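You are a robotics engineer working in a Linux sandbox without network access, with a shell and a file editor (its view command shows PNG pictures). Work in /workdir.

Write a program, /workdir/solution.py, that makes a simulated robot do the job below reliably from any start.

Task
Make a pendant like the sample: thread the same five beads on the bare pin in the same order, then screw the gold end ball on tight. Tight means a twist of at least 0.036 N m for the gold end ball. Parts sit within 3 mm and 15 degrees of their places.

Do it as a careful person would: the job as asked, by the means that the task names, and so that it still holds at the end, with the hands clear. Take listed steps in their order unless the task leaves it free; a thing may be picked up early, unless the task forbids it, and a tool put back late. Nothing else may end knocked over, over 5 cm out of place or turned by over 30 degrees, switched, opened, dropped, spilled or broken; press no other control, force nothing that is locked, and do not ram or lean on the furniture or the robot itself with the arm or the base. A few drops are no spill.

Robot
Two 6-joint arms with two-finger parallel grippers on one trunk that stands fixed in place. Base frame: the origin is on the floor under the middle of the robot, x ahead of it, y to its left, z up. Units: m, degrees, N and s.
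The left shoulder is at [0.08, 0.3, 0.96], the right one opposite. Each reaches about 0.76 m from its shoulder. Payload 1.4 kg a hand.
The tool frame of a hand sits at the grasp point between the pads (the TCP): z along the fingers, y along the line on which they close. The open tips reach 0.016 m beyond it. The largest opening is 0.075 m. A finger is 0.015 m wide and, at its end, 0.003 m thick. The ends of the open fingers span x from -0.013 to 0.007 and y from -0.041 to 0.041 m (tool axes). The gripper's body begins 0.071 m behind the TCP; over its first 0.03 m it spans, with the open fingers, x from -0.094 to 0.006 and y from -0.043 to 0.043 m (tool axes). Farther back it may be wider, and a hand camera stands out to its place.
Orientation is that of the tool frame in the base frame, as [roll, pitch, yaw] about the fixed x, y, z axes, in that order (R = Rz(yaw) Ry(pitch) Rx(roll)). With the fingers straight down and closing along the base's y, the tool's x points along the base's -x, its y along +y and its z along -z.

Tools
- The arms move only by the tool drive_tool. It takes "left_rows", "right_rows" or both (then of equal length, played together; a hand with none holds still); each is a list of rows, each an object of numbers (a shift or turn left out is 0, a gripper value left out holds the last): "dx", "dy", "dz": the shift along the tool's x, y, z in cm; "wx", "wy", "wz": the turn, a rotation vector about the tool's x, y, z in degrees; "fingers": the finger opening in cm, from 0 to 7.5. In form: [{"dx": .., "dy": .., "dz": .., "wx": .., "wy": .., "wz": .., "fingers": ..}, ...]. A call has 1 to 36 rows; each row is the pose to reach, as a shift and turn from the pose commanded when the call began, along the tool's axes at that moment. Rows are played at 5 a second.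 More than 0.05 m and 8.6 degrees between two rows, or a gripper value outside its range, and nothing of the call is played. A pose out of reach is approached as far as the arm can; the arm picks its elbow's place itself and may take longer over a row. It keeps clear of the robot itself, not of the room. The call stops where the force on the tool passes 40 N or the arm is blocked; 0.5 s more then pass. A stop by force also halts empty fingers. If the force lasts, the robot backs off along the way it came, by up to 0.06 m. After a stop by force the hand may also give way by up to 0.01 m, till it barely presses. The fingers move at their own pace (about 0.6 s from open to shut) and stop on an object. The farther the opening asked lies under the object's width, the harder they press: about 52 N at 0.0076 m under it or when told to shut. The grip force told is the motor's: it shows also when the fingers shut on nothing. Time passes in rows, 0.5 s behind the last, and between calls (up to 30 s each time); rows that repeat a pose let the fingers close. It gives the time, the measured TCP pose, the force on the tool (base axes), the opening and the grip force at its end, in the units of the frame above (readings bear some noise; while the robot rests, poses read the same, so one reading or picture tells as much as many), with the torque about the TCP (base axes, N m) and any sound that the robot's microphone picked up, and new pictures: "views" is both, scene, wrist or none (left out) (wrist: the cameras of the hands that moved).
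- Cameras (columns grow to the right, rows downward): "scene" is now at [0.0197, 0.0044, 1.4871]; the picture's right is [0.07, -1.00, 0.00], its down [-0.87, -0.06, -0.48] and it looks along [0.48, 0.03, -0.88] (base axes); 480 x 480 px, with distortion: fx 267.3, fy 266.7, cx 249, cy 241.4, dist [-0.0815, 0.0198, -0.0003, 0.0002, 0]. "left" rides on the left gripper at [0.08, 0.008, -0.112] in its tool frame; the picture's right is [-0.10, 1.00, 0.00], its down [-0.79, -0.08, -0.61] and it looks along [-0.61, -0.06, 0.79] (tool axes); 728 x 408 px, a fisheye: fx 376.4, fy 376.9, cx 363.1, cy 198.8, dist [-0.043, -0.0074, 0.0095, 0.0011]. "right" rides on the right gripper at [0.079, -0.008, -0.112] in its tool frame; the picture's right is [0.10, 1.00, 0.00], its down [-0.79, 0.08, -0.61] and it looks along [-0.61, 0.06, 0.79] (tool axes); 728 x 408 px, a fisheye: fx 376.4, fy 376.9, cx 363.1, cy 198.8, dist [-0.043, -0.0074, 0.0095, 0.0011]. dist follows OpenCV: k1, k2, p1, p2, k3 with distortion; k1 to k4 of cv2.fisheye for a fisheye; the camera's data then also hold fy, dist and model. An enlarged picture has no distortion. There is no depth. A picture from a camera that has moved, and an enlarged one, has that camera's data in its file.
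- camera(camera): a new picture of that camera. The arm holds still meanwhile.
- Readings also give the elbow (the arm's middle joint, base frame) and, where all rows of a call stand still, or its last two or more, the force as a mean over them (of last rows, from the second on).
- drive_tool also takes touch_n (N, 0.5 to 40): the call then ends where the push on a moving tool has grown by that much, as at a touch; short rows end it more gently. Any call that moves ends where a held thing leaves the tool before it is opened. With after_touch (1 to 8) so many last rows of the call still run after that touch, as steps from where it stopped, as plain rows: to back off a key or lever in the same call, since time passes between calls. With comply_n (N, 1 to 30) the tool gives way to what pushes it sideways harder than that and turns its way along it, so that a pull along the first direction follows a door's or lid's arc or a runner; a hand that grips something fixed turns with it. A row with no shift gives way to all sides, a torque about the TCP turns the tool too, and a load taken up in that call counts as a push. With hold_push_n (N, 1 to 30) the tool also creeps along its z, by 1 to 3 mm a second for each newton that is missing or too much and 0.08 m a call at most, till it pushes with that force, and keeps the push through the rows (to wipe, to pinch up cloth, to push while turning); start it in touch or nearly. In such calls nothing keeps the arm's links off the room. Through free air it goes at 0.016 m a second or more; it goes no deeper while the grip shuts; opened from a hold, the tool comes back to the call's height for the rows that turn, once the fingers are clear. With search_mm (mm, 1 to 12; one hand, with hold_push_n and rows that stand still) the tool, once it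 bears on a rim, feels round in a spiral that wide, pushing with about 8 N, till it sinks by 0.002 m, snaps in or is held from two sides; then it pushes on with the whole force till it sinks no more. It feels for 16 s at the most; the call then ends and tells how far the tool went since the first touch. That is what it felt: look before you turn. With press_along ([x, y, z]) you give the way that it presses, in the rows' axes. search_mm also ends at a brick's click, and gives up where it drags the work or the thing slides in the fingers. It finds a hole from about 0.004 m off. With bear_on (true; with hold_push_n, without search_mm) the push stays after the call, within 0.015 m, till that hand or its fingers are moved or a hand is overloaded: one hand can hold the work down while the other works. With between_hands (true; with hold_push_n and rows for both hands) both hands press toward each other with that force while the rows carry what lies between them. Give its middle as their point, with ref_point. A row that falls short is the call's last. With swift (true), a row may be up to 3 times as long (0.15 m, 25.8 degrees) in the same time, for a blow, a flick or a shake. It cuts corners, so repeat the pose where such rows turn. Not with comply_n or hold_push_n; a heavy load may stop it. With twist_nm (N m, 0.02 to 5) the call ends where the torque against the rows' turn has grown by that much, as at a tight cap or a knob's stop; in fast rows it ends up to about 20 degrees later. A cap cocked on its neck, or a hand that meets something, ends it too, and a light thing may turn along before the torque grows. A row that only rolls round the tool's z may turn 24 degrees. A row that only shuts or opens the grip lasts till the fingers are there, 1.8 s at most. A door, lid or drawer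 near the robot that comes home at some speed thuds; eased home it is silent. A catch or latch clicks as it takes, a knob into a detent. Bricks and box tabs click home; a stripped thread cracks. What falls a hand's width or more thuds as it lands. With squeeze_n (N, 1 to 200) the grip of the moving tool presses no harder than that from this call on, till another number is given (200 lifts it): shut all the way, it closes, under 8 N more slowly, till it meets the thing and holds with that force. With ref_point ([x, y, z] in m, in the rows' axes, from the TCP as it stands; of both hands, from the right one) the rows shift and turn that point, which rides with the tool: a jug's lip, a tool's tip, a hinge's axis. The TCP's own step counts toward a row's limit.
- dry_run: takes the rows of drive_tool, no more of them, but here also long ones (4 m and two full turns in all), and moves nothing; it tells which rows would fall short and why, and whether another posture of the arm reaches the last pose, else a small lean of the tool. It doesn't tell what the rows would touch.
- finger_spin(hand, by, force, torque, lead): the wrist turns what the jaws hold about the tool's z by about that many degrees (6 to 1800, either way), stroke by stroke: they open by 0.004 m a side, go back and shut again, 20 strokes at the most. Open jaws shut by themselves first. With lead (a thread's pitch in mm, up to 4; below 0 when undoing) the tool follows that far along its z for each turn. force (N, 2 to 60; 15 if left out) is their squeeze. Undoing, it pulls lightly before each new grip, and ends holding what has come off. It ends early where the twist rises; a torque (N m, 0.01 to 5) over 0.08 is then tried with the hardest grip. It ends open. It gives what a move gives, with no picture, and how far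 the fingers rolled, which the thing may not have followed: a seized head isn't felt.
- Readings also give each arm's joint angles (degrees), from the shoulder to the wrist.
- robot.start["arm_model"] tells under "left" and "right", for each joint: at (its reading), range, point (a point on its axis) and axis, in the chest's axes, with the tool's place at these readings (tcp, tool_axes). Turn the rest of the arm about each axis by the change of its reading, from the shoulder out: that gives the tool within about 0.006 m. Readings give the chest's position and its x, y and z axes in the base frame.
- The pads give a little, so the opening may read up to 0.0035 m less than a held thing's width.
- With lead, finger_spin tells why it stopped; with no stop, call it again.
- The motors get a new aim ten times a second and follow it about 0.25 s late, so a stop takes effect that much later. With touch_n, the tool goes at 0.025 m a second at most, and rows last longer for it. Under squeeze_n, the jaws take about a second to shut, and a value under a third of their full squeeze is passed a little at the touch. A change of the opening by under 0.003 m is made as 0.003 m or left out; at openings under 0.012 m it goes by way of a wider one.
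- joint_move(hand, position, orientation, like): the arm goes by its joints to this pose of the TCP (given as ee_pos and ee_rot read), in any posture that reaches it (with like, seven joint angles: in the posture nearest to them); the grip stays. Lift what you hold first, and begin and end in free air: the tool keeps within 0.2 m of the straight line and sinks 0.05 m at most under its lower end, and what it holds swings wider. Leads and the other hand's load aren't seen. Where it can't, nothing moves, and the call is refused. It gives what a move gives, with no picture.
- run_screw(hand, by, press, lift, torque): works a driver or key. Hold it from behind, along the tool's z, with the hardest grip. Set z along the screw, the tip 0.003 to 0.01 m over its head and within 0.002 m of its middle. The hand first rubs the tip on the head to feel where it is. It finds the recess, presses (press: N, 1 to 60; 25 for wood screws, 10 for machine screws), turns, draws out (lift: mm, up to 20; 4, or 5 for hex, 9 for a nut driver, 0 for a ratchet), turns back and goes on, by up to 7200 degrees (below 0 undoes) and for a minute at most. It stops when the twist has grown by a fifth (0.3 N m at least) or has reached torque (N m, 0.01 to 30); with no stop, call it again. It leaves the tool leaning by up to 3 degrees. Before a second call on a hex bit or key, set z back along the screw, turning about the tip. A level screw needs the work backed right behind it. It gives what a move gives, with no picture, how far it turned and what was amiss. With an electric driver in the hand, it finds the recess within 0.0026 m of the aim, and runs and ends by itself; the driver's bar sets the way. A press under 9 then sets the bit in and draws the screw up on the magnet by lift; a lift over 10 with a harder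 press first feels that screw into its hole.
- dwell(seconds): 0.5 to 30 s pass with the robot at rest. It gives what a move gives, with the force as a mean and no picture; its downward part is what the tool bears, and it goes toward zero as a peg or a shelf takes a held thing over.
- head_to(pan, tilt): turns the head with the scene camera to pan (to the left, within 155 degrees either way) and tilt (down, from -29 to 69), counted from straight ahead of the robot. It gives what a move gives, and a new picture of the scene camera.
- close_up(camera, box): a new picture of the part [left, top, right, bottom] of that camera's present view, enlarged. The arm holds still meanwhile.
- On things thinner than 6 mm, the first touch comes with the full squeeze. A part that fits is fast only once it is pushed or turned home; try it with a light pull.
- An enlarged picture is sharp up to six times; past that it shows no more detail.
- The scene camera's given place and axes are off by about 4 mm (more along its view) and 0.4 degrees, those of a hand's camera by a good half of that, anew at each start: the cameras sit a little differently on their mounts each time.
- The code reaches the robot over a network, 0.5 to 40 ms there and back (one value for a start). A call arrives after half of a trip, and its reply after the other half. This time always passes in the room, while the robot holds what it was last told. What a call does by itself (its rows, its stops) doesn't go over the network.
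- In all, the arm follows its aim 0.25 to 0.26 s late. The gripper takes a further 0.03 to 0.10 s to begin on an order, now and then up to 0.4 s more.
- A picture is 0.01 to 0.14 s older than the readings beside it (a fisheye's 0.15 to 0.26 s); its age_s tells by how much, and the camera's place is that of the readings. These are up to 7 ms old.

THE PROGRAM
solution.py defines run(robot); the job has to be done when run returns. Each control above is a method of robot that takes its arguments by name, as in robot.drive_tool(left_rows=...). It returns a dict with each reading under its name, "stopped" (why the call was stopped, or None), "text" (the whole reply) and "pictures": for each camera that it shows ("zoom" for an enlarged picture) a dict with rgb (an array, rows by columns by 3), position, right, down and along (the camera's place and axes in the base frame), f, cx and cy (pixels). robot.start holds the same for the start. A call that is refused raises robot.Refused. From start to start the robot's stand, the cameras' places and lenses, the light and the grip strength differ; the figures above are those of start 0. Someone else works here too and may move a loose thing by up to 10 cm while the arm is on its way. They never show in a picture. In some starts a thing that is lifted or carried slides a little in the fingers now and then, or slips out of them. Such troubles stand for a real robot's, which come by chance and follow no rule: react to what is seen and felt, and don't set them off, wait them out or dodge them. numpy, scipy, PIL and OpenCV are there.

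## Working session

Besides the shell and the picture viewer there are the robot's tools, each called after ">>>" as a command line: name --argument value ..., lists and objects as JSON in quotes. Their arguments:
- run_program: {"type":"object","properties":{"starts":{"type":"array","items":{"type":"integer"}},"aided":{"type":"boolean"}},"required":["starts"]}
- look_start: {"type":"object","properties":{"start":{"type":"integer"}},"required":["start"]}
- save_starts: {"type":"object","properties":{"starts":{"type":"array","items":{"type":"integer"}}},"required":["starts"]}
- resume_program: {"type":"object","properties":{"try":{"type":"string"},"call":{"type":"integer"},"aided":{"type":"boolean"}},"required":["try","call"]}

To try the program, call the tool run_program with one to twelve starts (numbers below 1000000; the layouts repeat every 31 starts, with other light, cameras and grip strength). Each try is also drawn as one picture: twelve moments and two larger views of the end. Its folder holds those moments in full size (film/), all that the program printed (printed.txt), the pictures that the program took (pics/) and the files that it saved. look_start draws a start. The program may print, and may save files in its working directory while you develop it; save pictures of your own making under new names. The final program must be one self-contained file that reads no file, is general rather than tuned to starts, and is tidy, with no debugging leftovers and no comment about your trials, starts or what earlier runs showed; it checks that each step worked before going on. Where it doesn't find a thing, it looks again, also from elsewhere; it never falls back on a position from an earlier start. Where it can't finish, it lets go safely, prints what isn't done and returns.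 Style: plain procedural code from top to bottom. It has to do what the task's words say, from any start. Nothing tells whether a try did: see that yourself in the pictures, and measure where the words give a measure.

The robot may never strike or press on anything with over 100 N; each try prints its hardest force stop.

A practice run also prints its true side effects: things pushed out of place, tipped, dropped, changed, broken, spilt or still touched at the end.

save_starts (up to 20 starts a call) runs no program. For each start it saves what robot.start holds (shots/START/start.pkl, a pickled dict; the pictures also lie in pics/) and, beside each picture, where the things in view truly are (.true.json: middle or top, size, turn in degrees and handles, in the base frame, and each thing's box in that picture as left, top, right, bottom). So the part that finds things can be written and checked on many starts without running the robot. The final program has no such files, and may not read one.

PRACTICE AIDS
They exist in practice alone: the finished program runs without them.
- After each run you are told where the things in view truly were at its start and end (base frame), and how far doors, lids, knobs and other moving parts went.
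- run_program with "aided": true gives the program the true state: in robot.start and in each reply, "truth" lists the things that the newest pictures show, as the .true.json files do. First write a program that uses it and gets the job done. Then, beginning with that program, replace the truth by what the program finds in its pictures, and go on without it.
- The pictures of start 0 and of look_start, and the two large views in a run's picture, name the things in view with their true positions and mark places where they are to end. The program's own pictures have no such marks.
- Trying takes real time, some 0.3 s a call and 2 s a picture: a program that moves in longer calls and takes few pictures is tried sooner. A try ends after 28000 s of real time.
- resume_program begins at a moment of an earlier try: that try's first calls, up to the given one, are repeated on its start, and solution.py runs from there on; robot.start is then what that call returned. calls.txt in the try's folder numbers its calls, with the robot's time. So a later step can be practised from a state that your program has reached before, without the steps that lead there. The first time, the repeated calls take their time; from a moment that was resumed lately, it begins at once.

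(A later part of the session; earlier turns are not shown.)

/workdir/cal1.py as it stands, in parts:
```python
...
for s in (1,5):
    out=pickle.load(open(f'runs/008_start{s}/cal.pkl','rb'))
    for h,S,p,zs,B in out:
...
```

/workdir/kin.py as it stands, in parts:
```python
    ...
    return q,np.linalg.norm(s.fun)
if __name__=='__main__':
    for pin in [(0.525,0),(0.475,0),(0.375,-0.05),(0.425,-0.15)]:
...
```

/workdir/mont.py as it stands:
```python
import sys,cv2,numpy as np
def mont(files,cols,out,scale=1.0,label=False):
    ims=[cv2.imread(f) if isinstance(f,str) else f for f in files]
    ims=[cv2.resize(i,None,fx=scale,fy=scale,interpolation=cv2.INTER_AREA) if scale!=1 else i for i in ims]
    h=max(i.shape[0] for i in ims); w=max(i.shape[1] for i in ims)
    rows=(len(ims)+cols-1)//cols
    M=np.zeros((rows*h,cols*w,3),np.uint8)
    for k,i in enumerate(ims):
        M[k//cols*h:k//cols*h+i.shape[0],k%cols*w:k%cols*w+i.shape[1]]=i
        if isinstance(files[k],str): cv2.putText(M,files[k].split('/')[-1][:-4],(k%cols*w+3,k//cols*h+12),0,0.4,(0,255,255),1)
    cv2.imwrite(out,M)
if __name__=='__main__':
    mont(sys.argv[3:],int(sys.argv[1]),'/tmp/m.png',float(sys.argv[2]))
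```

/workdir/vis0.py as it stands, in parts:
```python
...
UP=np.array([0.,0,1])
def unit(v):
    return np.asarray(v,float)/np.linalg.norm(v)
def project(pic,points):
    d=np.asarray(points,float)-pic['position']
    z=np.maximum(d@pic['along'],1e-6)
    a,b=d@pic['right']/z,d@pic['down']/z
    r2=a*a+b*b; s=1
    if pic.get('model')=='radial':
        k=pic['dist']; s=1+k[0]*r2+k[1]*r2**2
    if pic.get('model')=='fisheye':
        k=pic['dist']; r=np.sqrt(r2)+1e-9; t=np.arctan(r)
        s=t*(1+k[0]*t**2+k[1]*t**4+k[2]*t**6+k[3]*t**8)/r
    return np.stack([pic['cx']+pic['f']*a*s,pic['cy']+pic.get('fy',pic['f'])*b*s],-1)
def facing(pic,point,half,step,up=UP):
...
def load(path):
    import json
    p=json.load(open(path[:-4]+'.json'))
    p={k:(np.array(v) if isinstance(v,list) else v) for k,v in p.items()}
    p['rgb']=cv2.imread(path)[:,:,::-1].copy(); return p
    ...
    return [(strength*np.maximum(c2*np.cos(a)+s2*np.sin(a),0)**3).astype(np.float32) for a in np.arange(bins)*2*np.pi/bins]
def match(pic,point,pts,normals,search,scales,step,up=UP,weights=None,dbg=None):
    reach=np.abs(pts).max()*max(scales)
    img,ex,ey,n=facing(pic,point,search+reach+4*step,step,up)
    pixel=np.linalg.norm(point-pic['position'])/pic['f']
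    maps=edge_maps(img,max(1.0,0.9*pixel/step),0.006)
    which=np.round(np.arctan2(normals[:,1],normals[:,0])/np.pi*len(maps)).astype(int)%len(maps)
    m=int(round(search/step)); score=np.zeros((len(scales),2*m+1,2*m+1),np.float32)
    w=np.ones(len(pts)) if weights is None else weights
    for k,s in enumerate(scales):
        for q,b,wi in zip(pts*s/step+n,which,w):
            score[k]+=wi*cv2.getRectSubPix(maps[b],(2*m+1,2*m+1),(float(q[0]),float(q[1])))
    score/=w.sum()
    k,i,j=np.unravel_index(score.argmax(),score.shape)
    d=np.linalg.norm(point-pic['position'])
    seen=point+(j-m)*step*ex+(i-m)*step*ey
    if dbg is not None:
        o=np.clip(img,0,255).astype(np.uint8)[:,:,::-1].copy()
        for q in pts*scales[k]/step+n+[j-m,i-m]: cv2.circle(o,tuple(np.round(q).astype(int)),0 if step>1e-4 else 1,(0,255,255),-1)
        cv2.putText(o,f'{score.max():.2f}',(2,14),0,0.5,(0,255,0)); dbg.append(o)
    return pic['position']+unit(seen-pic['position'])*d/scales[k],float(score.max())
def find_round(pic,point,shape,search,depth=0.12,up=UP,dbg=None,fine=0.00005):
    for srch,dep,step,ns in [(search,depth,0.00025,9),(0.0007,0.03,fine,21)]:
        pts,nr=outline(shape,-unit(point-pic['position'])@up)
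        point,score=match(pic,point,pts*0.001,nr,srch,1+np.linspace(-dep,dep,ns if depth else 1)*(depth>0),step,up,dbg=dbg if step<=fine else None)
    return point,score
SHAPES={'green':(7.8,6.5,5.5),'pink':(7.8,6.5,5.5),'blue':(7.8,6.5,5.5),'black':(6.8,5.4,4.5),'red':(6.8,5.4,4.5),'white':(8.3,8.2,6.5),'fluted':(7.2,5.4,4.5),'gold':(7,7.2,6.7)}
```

```bash
cd /workdir
cat > d6.py <<'E'
import pickle,cv2
def get(s):
    d=pickle.load(open(f'/workdir/runs/010_start{s}/d6.pkl','rb'))
    for k,v in d.items():
        if k!='pin': v[0]['rgb']=cv2.imdecode(v[0]['rgb'],1)
    return d
STARTS=(2,3,6,7,9,13)
OFF={'black':(-45,65,823.5),'blue':(-45,110,824.5),'silver':(-50,-110,823.5),'gold':(-50,-155,826),'green':(30,110,824.5),'pink':(30,155,824.5),'red':(-50,-65,823.5),'white':(-45,155,825.5)}
E
python3 - <<'E'
from d6 import *
from mont import mont
ims=[]
for s in (3,7,9):
    d=get(s)
    for k in ('tileL','tileR','sample','right0','left0'):
        i=d[k][0]['rgb'][:,:,::-1]; ims.append(cv2.resize(i,(330,330*i.shape[0]//i.shape[1]),interpolation=cv2.INTER_AREA))
mont(ims,5,'/tmp/m.png')
E
```

```text
(no output)
```

View /tmp/m.png

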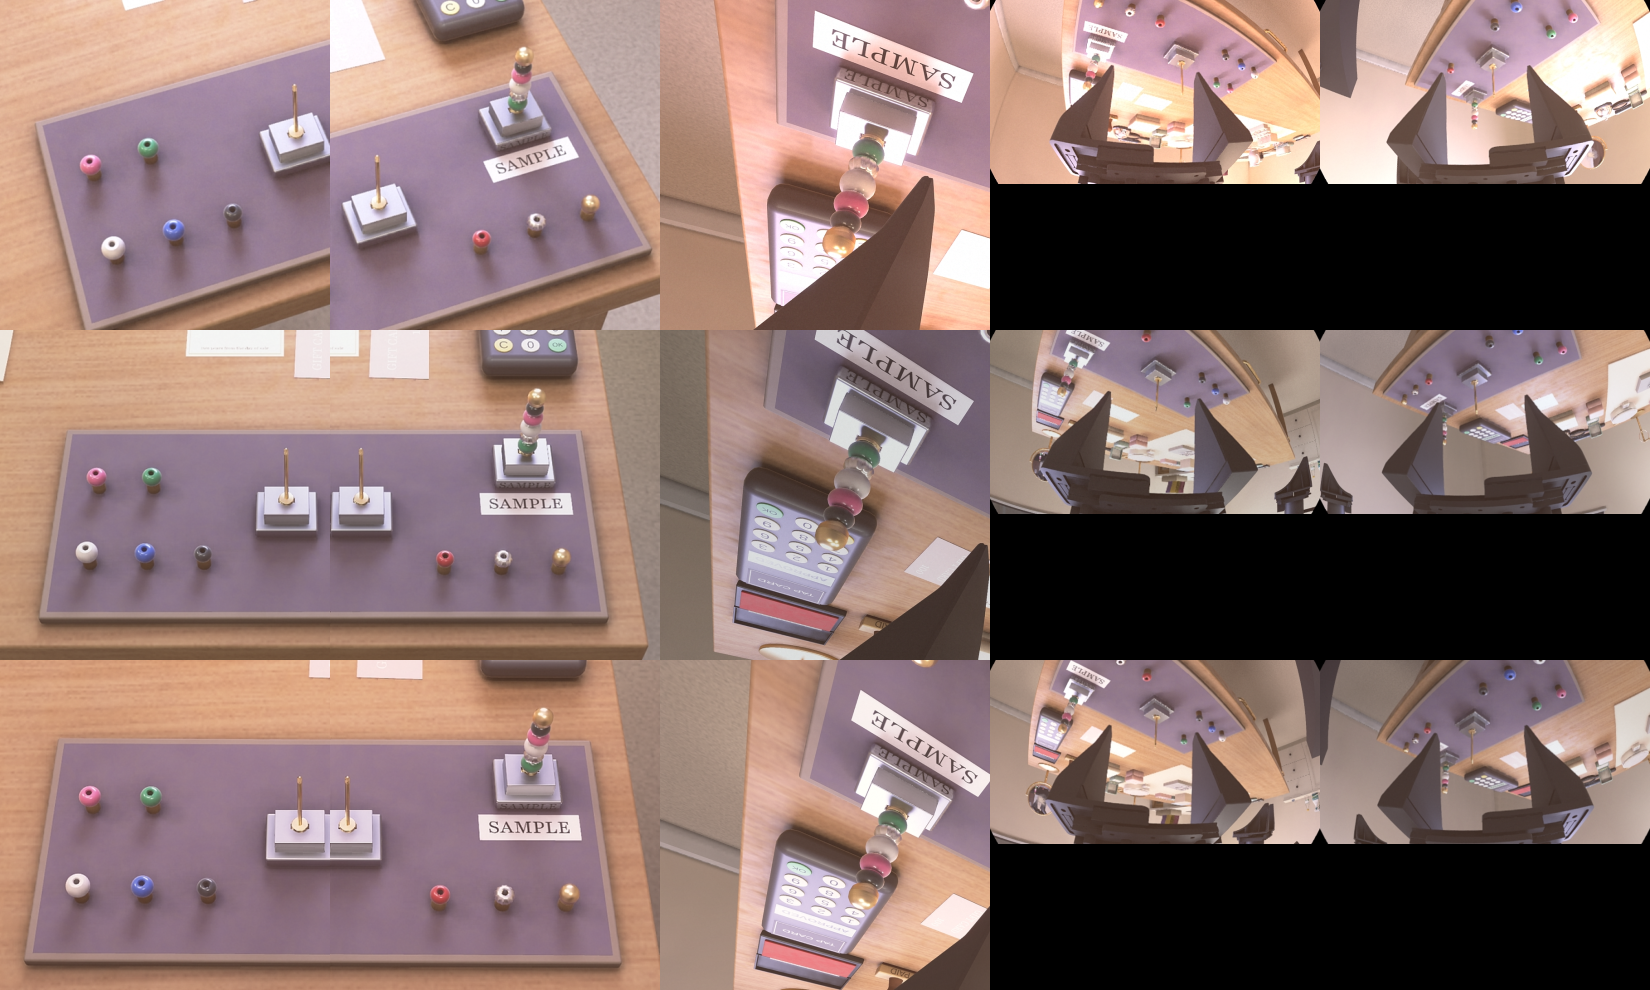

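```bash
cd /workdir; sed -i "s/'fluted':(7.2/'silver':(7.2/" vis0.py; cat > col1.py <<'E'
from d6 import *
from vis0 import *
np.set_printoptions(linewidth=200,suppress=True,precision=2)
def feats(pic,P,shape):
    a=shape[0]*0.001
    img,ex,ey,n=facing(pic,P,2.2*a,a/12)
    y,x=np.mgrid[-n:n+1,-n:n+1]/12
    r=np.hypot(x,y)
    L=np.log(np.maximum(img,0)+8)
    inner=L[(np.hypot(x,(y-0.05)*1.6)<0.7)]
    ring=np.median(L[(r>1.4)&(r<2.2)&(y<0.7)],0)
    c=np.median(inner,0); g=inner.mean(1)
    f=lambda c:np.array([c.mean(),c[0]-c[1],c[2]-c[1]])
    return np.r_[f(c),f(ring),np.percentile(g,85)-np.percentile(g,15)]
if __name__=='__main__':
    rows=[]
    for s in STARTS:
        d=get(s)
        for k,o in OFF.items():
            X=d['pin']+np.array(o)*0.001
            pic=d['tileL' if o[1]>0 else 'tileR'][0]
            P,sc=find_round(pic,X,SHAPES[k],0.015,depth=0,fine=0.0002)
            rows.append(('scene',s,k,sc,feats(pic,P,SHAPES[k])))
        print(s,(P-X)*1000)
    for s in (1,5):
        for h,S,p,zs,B in pickle.load(open(f'runs/008_start{s}/cal.pkl','rb')):
            for k,z in zs.items():
                z['rgb']=cv2.imdecode(z['rgb'],1); kk=k.replace('fluted','silver')
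                if s==1 and h=='right' and B[k][1]>0.1: continue
                P,sc=find_round(z,B[k],SHAPES[kk],0.012)
                if sc>0.45: rows.append(('hand',s,kk,sc,feats(z,P,SHAPES[kk])))
    pickle.dump(rows,open('col.pkl','wb'))
    for k in OFF:
        for c in('scene','hand'):
            F=np.array([r[4] for r in rows if r[2]==k and r[0]==c]); R=np.c_[F[:,:3]-F[:,3:6],F[:,6]]
            print(k,c,len(F),'abs',F[:,:3].mean(0),F[:,:3].std(0),'rel',np.median(R,0),R.min(0),R.max(0),'sc',np.min([r[3] for r in rows if r[2]==k and r[0]==c]).round(2))
    F=np.array([r[4] for r in rows]); print(F[:,3:6].mean(0),F[:,3:6].min(0),F[:,3:6].max(0))
E
python3 col1.py
```

```text
2 [2.64 4.02 2.63]
3 [-3.23  1.75 -1.66]
6 [1.04 4.92 1.34]
7 [-2.76  6.19 -0.42]
9 [-1.11  5.79  0.78]
13 [-5.37  3.65 -2.88]
black scene 6 abs [4.62 0.15 0.01] [0.06 0.05 0.05] rel [-0.3  -0.05 -0.1   0.59] [-0.47 -0.06 -0.15  0.36] [-0.26 -0.04 -0.07  0.64] sc 0.4
black hand 13 abs [ 4.53  0.16 -0.03] [0.11 0.03 0.02] rel [-0.33 -0.03 -0.11  0.46] [-0.58 -0.08 -0.15  0.27] [-0.12  0.02 -0.06  0.56] sc 0.51
blue scene 6 abs [ 4.97 -0.06  0.46] [0.06 0.04 0.04] rel [ 0.02 -0.25  0.34  0.49] [-0.02 -0.27  0.33  0.36] [ 0.08 -0.24  0.38  0.67] sc 0.68
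blue hand 10 abs [ 4.83 -0.02  0.48] [0.07 0.03 0.04] rel [-0.03 -0.21  0.41  0.41] [-0.17 -0.27  0.36  0.2 ] [ 0.19 -0.17  0.46  0.46] sc 0.66
silver scene 6 abs [ 5.32  0.11 -0.02] [0.05 0.03 0.03] rel [ 0.38 -0.09 -0.13  0.82] [ 0.34 -0.12 -0.15  0.72] [ 0.48 -0.07 -0.08  1.1 ] sc 0.45
silver hand 13 abs [ 5.24  0.11 -0.08] [0.08 0.03 0.04] rel [ 0.45 -0.06 -0.15  0.54] [ 0.22 -0.12 -0.18  0.41] [ 0.6  -0.02 -0.08  0.63] sc 0.48
gold scene 6 abs [ 5.2   0.2  -0.28] [0.07 0.03 0.02] rel [ 0.21 -0.   -0.41  0.42] [ 0.17 -0.03 -0.44  0.32] [ 0.34  0.04 -0.38  0.53] sc 0.49
gold hand 9 abs [ 5.05  0.25 -0.34] [0.08 0.03 0.03] rel [ 0.11  0.04 -0.32  0.44] [-0.02 -0.02 -0.41  0.28] [ 0.39  0.08 -0.24  0.62] sc 0.5
green scene 6 abs [ 4.91 -0.32 -0.24] [0.05 0.04 0.03] rel [-0.08 -0.52 -0.37  0.4 ] [-0.13 -0.53 -0.38  0.38] [ 0.   -0.51 -0.35  0.65] sc 0.65
green hand 17 abs [ 4.78 -0.3  -0.27] [0.09 0.05 0.04] rel [-0.13 -0.49 -0.33  0.39] [-0.33 -0.58 -0.4   0.3 ] [ 0.09 -0.43 -0.28  0.52] sc 0.69
pink scene 6 abs [5.17 0.56 0.21] [0.04 0.03 0.04] rel [0.17 0.36 0.09 0.36] [0.13 0.32 0.08 0.29] [0.24 0.39 0.13 0.49] sc 0.64
pink hand 15 abs [5.   0.61 0.19] [0.08 0.03 0.03] rel [0.02 0.4  0.23 0.42] [-0.2   0.33  0.07  0.23] [0.34 0.47 0.42 0.48] sc 0.7
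red scene 6 abs [4.85 0.76 0.01] [0.06 0.05 0.04] rel [-0.11  0.56 -0.11  0.73] [-0.16  0.51 -0.12  0.67] [-0.08  0.59 -0.08  0.74] sc 0.61
red hand 16 abs [ 4.73  0.75 -0.02] [0.09 0.06 0.03] rel [-0.08  0.57 -0.09  0.37] [-0.3   0.48 -0.14  0.24] [ 0.02  0.64 -0.05  0.62] sc 0.48
white scene 6 abs [ 5.38  0.1  -0.03] [0.04 0.03 0.03] rel [ 0.41 -0.1  -0.15  0.25] [ 0.37 -0.13 -0.17  0.18] [ 0.47 -0.08 -0.13  0.32] sc 0.74
white hand 9 abs [ 5.26  0.13 -0.02] [0.1  0.02 0.04] rel [ 0.24 -0.14  0.19  0.35] [ 0.09 -0.18 -0.15  0.16] [ 0.5  -0.08  0.27  0.42] sc 0.64
[4.91 0.2  0.06] [ 4.68  0.15 -0.24] [5.12 0.31 0.17]
```

```bash
cd /workdir; python3 - <<'E'
s=open('vis0.py').read()
s=s.replace("weights=None,dbg=None):","weights=None,dbg=None,colour=None):")
s=s.replace("    score/=w.sum()\n","""    score/=w.sum()
    if colour is not None:
        score*=likeness(img,colour,0.003/step)[n-m:n+m+1,n-m:n+m+1]
""")
s=s.replace("def find_round(pic,point,shape,search,depth=0.12,up=UP,dbg=None,fine=0.00005):","def find_round(pic,point,shape,search,depth=0.12,up=UP,dbg=None,fine=0.00005,colour=None):")
s=s.replace("dbg=dbg if step<=fine else None)","dbg=dbg if step<=fine else None,colour=colour if step>fine else None)")
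s+='''
COLOURS={'black':(4.57,0.15,-0.01),'blue':(4.9,-0.04,0.47),'silver':(5.27,0.11,-0.05),'gold':(5.12,0.23,-0.31),'green':(4.84,-0.31,-0.26),'pink':(5.08,0.59,0.2),'red':(4.78,0.75,0),'white':(5.32,0.11,-0.02)}
def tones(img):
    L=np.log(np.maximum(img,0)+8)
    return np.stack([L.mean(-1),L[...,0]-L[...,1],L[...,2]-L[...,1]],-1)
def likeness(img,colour,radius):
    t=tones(cv2.medianBlur(np.clip(img,0,255).astype(np.uint8),2*int(radius)+1).astype(np.float32))
    d=np.linalg.norm((t-colour)/[0.25,0.09,0.09],axis=-1)
    return (1/(1+(d/2.2)**4)).astype(np.float32)
'''
open('vis0.py','w').write(s)
E
cat > cal2.py <<'E'
import pickle,sys
from vis0 import *
obs=[]
for s in (1,5):
    for n,(h,S,p,zs,B) in enumerate(pickle.load(open(f'runs/008_start{s}/cal.pkl','rb'))):
        for k,z in zs.items():
            z['rgb']=cv2.imdecode(z['rgb'],1); kk=k.replace('fluted','silver')
            P,sc=find_round(z,B[k],SHAPES[kk],0.03,colour=COLOURS[kk],depth=0.08)
            if sc>0.45: obs.append((s,h,n,kk,S,z['position'],P,B[k],sc))
pickle.dump(obs,open('obs.pkl','wb')); print(len(obs))
E
python3 cal2.py; cat > cal3.py <<'E'
import pickle,sys
from vis0 import unit
from kin import *
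np.set_printoptions(linewidth=200,suppress=True,precision=2)
obs=pickle.load(open('obs.pkl','rb'))
IDX=[0,1,3,4,5,6]
def axes(m,q):
    R=np.eye(3); t=np.zeros(3); A=[];C=[]
    for i in IDX:
        a=R@unit(m['axis'][i]); c=R@m['point'][i]+t; A.append(a);C.append(c+CH)
        r=Rot.from_rotvec(a*np.radians(q[i]-m['at'][i])).as_matrix(); R=r@R; t=r@(t-c)+c
    return np.array(A),np.array(C),R@m['tcp']+t+CH,R@np.array(m['tool_axes']).T
for mode in ('off','off+sag','off+sag+lash'):
  print(mode)
  for s in (1,5):
    am=pickle.load(open(f'shots/{s}/start.pkl','rb'))['arm_model']
    for h in('left','right'):
        O=[o for o in obs if o[0]==s and o[1]==h]
        pre=[]
        for o in O:
            S=o[4]; A,C,p,R=axes(am[h],S[h+'_joint angles'])
            Rr=Rot.from_euler('xyz',S[h+'_ee_rot'],degrees=True).as_matrix()
            com=[(C[2]+C[1])/2,(C[3]+C[2])/2,C[4],p-0.11*R[:,2]-0.04*R[:,0]]; ms=[1.2,1.0,0.5,0.8]; first=[1,2,4,5]
            tq=np.array([sum(A[j]@np.cross(c-C[j],[0,0,-9.8*m_]) for c,m_,f in zip(com,ms,first) if f>=j) for j in range(6)])
            pre.append((A,C,Rr,tq,np.linalg.norm(p-S[h+'_ee_pos'])))
        def f(x,full=False):
            r=[];d=[]
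            for o,(A,C,Rr,tq,_) in zip(O,pre):
                dq=x[:6].copy()
                if 'sag' in mode: dq+=x[12:18]*tq
                if 'lash' in mode: dq+=x[18:24]*np.tanh(tq/0.05)
                cam=o[5]+Rr@x[6:9]*0.001; v=Rot.from_rotvec(Rr@np.radians(x[9:12])).apply(o[6]-o[5])
                for j in range(5,-1,-1):
                    r_=Rot.from_rotvec(A[j]*np.radians(dq[j])); cam=C[j]+r_.apply(cam-C[j]); v=r_.apply(v)
                t=o[7]-cam; r.append((unit(v)-unit(t))*np.linalg.norm(t)*1000); d.append(np.linalg.norm(t)/np.linalg.norm(v))
            if full: return np.array(r),np.array(d)
            return np.r_[np.ravel(r),(np.array(d)-1.005)*30,x[:6]/6,x[6:9]/4,x[9:12]/0.6,x[12:]/4]
        r=least_squares(f,np.zeros(24),loss='soft_l1',f_scale=0.5)
        e,d=f(r.x,True); n=np.linalg.norm(e,axis=1)
        print(s,h,len(O),'off',r.x[:6],'cam',r.x[6:12],'sag',r.x[12:18],'lash',r.x[18:] if 'lash' in mode else '','res',np.percentile(n,[50,80,95]),'fk',round(max(p[4] for p in pre)*1000,1))
        if 'lash' in mode:
            print('    ',{k:(round(np.median([x for x,o in zip(d,O) if o[3]==k]),3).item(),round(np.std([x for x,o in zip(d,O) if o[3]==k]),3).item()) for k in set(o[3] for o in O)})
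E
python3 cal3.py
```

```text
138
off
1 left 36 off [-0.38  0.47  0.   -0.13 -1.17  2.91] cam [-0.56  0.19 -1.22  0.2  -0.56 -0.02] sag [0. 0. 0. 0. 0. 0.] lash  res [1.03 1.57 2.15] fk 0.8
1 right 35 off [-0.87  2.77 -3.75  5.38 -1.11  2.42] cam [ 2.22 -8.66  4.74 -1.02 -1.11  0.09] sag [0. 0. 0. 0. 0. 0.] lash  res [1.22 2.09 4.38] fk 0.6
5 left 28 off [ 0.29  1.36 -1.28 -0.19  0.52  0.47] cam [ 3.78 -2.78 -5.01 -0.27 -1.55  0.09] sag [0. 0. 0. 0. 0. 0.] lash  res [0.63 1.06 1.6 ] fk 0.7
5 right 39 off [-0.47  0.58  0.4  -0.44 -0.42 -1.52] cam [-0.7  -0.78 -3.35  0.    0.02  0.05] sag [0. 0. 0. 0. 0. 0.] lash  res [0.78 1.42 1.67] fk 0.8
off+sag
1 left 36 off [-0.64 -1.84  1.35 -1.53 -1.36  2.75] cam [-1.02 -1.15  0.6   0.12  0.29  0.03] sag [-0.    0.13  0.01  0.22 -2.79 -0.  ] lash  res [0.7  1.47 2.23] fk 0.8
1 right 35 off [-1.15  1.5   1.75  2.99 -1.1   1.94] cam [ 1.41 -5.34  1.18 -0.83  0.29  0.1 ] sag [ 0.    0.07 -0.89  1.26 -5.    0.01] lash  res [0.83 2.29 2.84] fk 0.6
5 left 28 off [ 0.05 -1.46  0.07 -1.62  0.18  0.21] cam [ 1.21 -4.05 -2.42 -0.45 -0.68  0.11] sag [ 0.    0.14  0.13  0.15  0.19 -0.  ] lash  res [0.62 0.94 1.7 ] fk 0.7
5 right 39 off [-0.39  0.4  -0.57 -0.21 -0.39 -1.42] cam [ 0.51 -1.29 -0.28 -0.05 -0.03  0.06] sag [ 0.   -0.    0.12  0.4   0.36 -0.01] lash  res [0.66 1.39 1.81] fk 0.8
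off+sag+lash
1 left 36 off [-0.64 -1.38  0.97 -1.21 -1.33  2.78] cam [-0.66 -1.22  0.5   0.11  0.49  0.03] sag [ 0.    0.13  0.01  0.26 -2.23  0.  ] lash [-0.   -0.58  0.42 -0.51 -0.18  0.04] res [0.69 1.5  2.21] fk 0.8
     {'green': (1.006, 0.008), 'black': (1.035, 0.015), 'pink': (1.019, 0.007), 'white': (1.01, 0.0), 'blue': (1.026, 0.002), 'silver': (1.015, 0.008), 'gold': (1.039, 0.005), 'red': (0.995, 0.008)}
1 right 35 off [-1.12  1.1   1.23  2.13 -1.06  1.98] cam [ 1.59 -5.49  1.07 -0.86  0.33  0.1 ] sag [ 0.    0.07 -0.9   1.27 -4.17  0.01] lash [ 0.    0.47  0.52  0.84 -0.13  0.12] res [0.91 2.27 2.8 ] fk 0.6
     {'green': (1.013, 0.005), 'black': (1.003, 0.019), 'red': (1.004, 0.005), 'white': (1.01, 0.005), 'blue': (1.011, 0.011), 'silver': (1.028, 0.0), 'gold': (1.004, 0.0), 'pink': (1.018, 0.004)}
5 left 28 off [ 0.19 -0.82 -0.13 -0.54  0.19  0.34] cam [-0.22 -3.03 -1.46 -0.5  -1.53  0.1 ] sag [ 0.    0.13  0.15  0.01 -0.3  -0.01] lash [-0.   -0.36 -0.06 -0.24  0.61 -0.11] res [0.56 0.97 1.57] fk 0.7
     {'green': (1.004, 0.004), 'black': (0.998, 0.023), 'pink': (1.012, 0.002), 'white': (1.005, 0.0), 'blue': (1.009, 0.0), 'silver': (1.015, 0.009), 'gold': (1.016, 0.003), 'red': (1.001, 0.021)}
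5 right 39 off [-0.53  0.12 -0.08 -0.08 -0.54 -1.58] cam [-0.5  -0.6   0.4   0.03 -0.21  0.04] sag [ 0.    0.02  0.05  0.49 -1.11 -0.02] lash [ 0.    0.05 -0.04 -0.04  0.38 -0.32] res [0.76 1.29 1.78] fk 0.8
     {'green': (1.01, 0.003), 'black': (1.013, 0.012), 'red': (1.005, 0.005), 'white': (1.006, 0.003), 'blue': (1.013, 0.004), 'gold': (0.901, 0.0), 'pink': (1.013, 0.003)}
```

```bash
cd /workdir; cat > tips1.py <<'E'
from d6 import *
from vis0 import *
from scipy.spatial.transform import Rotation as Rot
np.set_printoptions(linewidth=200,suppress=True,precision=2)
TIP=np.array([0.005,0,0.016])
for s in STARTS:
  d=get(s)
  for h in('left','right'):
    pic,S=d['tips'+h]
    R=Rot.from_euler('xyz',S[h+'_ee_rot'],degrees=True).as_matrix(); p=np.array(S[h+'_ee_pos'])
    img,ex,ey,n=facing(pic,p+R@TIP,0.024,0.0001,up=-R[:,2])
    g=cv2.GaussianBlur(img[...,0],(0,0),1)
    t,_=cv2.threshold(g.astype(np.uint8),0,1,cv2.THRESH_OTSU)
    m=(g<t).astype(np.uint8); m[:n-110]=0
    cs=sorted(cv2.findContours(m,cv2.RETR_EXTERNAL,cv2.CHAIN_APPROX_NONE)[0],key=cv2.contourArea)[-2:]
    cs=sorted(cs,key=lambda c:c[:,0,0].mean())
    ap=[(c[:,0][c[:,0,1]>=c[:,0,1].max()-2].mean(0)-n)/10 for c in cs]
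    print(s,h,S[h+'_opening'],ap,'mid',(ap[0]+ap[1])/2,'sep',(ap[1]-ap[0]))
    if s==9:
        for c in cs: print('   ',((cv2.approxPolyDP(c,1.3,True)[:,0]-n)/10-(ap[0]+ap[1])/2).round(1).tolist())
E
python3 tips1.py
```

```text
2 left 0.0305 [array([-16.81,   6.05]), array([16.85,  3.53])] mid [0.02 4.79] sep [33.66 -2.52]
2 right 0.0305 [array([-16.35,  -2.98]), array([17.35,  0.74])] mid [ 0.5  -1.12] sep [33.7   3.72]
3 left 0.0305 [array([-17.4 ,   0.22]), array([16.5 , -2.77])] mid [-0.45 -1.28] sep [33.9  -2.99]
3 right 0.0301 [array([-22.  ,  23.97]), array([15.05, -0.49])] mid [-3.47 11.74] sep [ 37.05 -24.45]
6 left 0.0296 [array([-18.4 ,   3.32]), array([15.05, -0.06])] mid [-1.67  1.63] sep [33.45 -3.38]
6 right 0.0304 [array([-16.55,  -2.29]), array([16.91,  0.24])] mid [ 0.18 -1.03] sep [33.46  2.53]
7 left 0.0295 [array([-15.6 ,   1.15]), array([ 0., 24.])] mid [-7.8  12.57] sep [15.6  22.85]
7 right 0.0305 [array([-19.45,   2.24]), array([15.85,  4.54])] mid [-1.8   3.39] sep [35.3   2.29]
9 left 0.03 [array([-14.65,   1.54]), array([20.2 , -1.97])] mid [ 2.77 -0.21] sep [34.85 -3.5 ]
    [[-25.5, -10.8], [-18.7, 1.2], [-17.8, 1.8], [-17.0, 1.8], [-16.5, 1.3], [-15.7, 1.2], [-15.5, 0.9], [-16.6, -10.8]]
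    [[13.8, -10.8], [15.5, -2.2], [15.7, -2.0], [16.4, -2.1], [17.0, -1.7], [17.7, -1.7], [18.7, -2.4], [20.1, -5.1], [20.4, -5.3], [21.2, -5.3], [21.2, -10.8]]
9 right 0.0297 [array([-16.85,  -0.56]), array([16.65,  1.94])] mid [-0.1   0.69] sep [33.5  2.5]
    [[-23.2, -11.7], [-18.0, -1.9], [-17.1, -1.2], [-15.0, -1.5], [-14.7, -2.2], [-13.7, -8.3], [-13.4, -11.7]]
    [[24.1, -11.7], [15.6, -11.6], [14.9, 0.7], [15.7, 0.8], [16.2, 1.3], [17.1, 1.3], [18.0, 0.6], [23.5, -9.2], [24.1, -9.6]]
13 left 0.0296 [array([-16.65,   5.64]), array([16.85,  2.42])] mid [0.1  4.03] sep [33.5  -3.22]
13 right 0.0302 [array([-19.2 ,   4.63]), array([16.91,  8.04])] mid [-1.15  6.33] sep [36.11  3.41]
```

```bash
cd /workdir && ls && cat lib0.py && cat kin.py
```

```text
cal1.py
cal2.py
cal3.py
calres.pkl
col.pkl
col1.py
d6.py
e1.py
e2.py
e3.py
e4.py
e5.py
e6.py
kin.py
lib0.py
mont.py
obs.pkl
pics
plot.py
runs
shots
solution.py
start0
tab.py
tips1.py
vis0.py
import numpy as np, cv2, pickle
from scipy.spatial.transform import Rotation as Rot
S={}
LOG=[]
def note(r,tag=''):
    for k,v in r.items():
        if k not in('pictures','text'): S[k]=v
    LOG.append((tag,{k:v for k,v in r.items() if k!='pictures'},{c:{a:b for a,b in p.items() if a!='rgb'} for c,p in r.get('pictures',{}).items()}))
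    return r
def pose(h):
    return np.array(S[h+'_ee_pos']),Rot.from_euler('xyz',S[h+'_ee_rot'],degrees=True).as_matrix()
def ori(yaw,tilt):
    return Rot.from_euler('yz',[-tilt,yaw],degrees=True).as_matrix()@np.diag([-1.,1,-1])
def rows_for(h,dp,dR=None,n=None,fingers=None,hold=0,step=0.02):
    p,R=pose(h)
    d=R.T@np.array(dp); w=np.zeros(3) if dR is None else R.T@np.degrees(Rot.from_matrix(dR).as_rotvec())
    if n is None: n=int(max(1,np.ceil(np.linalg.norm(d)/step),np.ceil(np.linalg.norm(w)/6)))
    rows=[]
    for t in list(np.arange(1,n+1)/n)+[1.]*hold:
        row=dict(zip(['dx','dy','dz','wx','wy','wz'],map(float,np.r_[d*100*t,w*t])))
        if fingers is not None: row['fingers']=fingers*100
        rows.append(row)
    return rows
def shift(robot,h,dp,dR=None,n=None,fingers=None,hold=0,tag='',step=0.02,**kw):
    r=note(robot.drive_tool(**{h+'_rows':rows_for(h,dp,dR,n,fingers,hold,step)},**kw),tag)
    if r['stopped']: print('stopped',tag,r['stopped'])
    return r
def goto(robot,h,P,R=None,it=1,**kw):
    for i in range(it):
        p,R0=pose(h)
        r=shift(robot,h,np.array(P)-p,None if R is None else R@R0.T,**kw)
    return r
def proj(p,X):
    d=np.array(X)-p['position']
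    x,y,z=d@p['right'],d@p['down'],d@p['along']
    a,b=x/z,y/z; r=a*a+b*b; s=1
    if p.get('model')=='radial':
        k=p['dist']; s=1+k[0]*r+k[1]*r*r
    if p.get('model')=='fisheye':
        k=p['dist']; t=np.arctan(r**.5); s=t*(1+k[0]*t**2+k[1]*t**4+k[2]*t**6+k[3]*t**8)/max(r**.5,1e-9)
    return np.array([p['cx']+p['f']*a*s, p['cy']+p.get('fy',p['f'])*b*s])
def azim(h,P):
    return np.degrees(np.arctan2(P[1]-(0.3 if h=='left' else -0.3),P[0]-0.06))
def save():
    pickle.dump(LOG,open('log.pkl','wb'))
import numpy as np,pickle
from scipy.spatial.transform import Rotation as Rot
from scipy.optimize import least_squares
st=pickle.load(open('/workdir/shots/0/start.pkl','rb'))
AM=st['arm_model']; CH=np.array(st['chest position'])
def fk(hand,q):
    m=AM[hand]; p=np.array(m['tcp']); R=np.array(m['tool_axes']).T
    for i in range(6,-1,-1):
        a=np.array(m['axis'][i])
        if not a.any(): continue
        r=Rot.from_rotvec(a/np.linalg.norm(a)*np.radians(q[i]-m['at'][i])).as_matrix()
        c=np.array(m['point'][i]); p=c+r@(p-c); R=r@R
    return p+CH,R
def ori(yaw,tilt):
    R0=np.diag([-1.,1,-1])
    return Rot.from_euler('z',yaw,degrees=True).as_matrix()@Rot.from_euler('y',-tilt,degrees=True).as_matrix()@R0
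def ik(hand,p,R,q0=None):
    m=AM[hand]; idx=[0,1,3,4,5,6]
    lo=np.array(m['range'])[idx,0]; hi=np.array(m['range'])[idx,1]; lo[2]=14
    def f(x):
        q=np.zeros(7); q[idx]=x
        pp,RR=fk(hand,q)
        return np.r_[pp-p,0.2*Rot.from_matrix(RR@R.T).as_rotvec()]
    s=least_squares(f,np.array(m['at'] if q0 is None else q0)[idx],bounds=(lo,hi),max_nfev=60)
    q=np.zeros(7); q[idx]=s.x
    return q,np.linalg.norm(s.fun)
if __name__=='__main__':
    for pin in [(0.525,0),(0.475,0),(0.375,-0.05),(0.425,-0.15)]:
        az=np.degrees(np.arctan2(pin[1]+0.3,pin[0]-0.06))
        print(pin,'az',round(az))
        for tilt in [0,20,30,45,60,75]:
            ok=[]
            for dy in range(-120,121,10):
                q,e=ik('right',np.array([*pin,0.90]),ori(az+dy,tilt))
                if e<3e-4 and q[3]>35: ok.append(dy)
            q,e=ik('right',np.array([*pin,0.90]),ori(az,tilt))
            print('  tilt',tilt,(min(ok),max(ok),len(ok)) if ok else None,q.round(),round(e,4))
def jac(hand,q):
    p,R=fk(hand,q); J=[]
    for i in [0,1,3,4,5,6]:
        d=q.copy(); d[i]+=0.01
        p2,R2=fk(hand,d); J.append(np.r_[(p2-p)*1000,np.degrees(Rot.from_matrix(R2@R.T).as_rotvec())]/0.01)
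    return np.array(J).T
```

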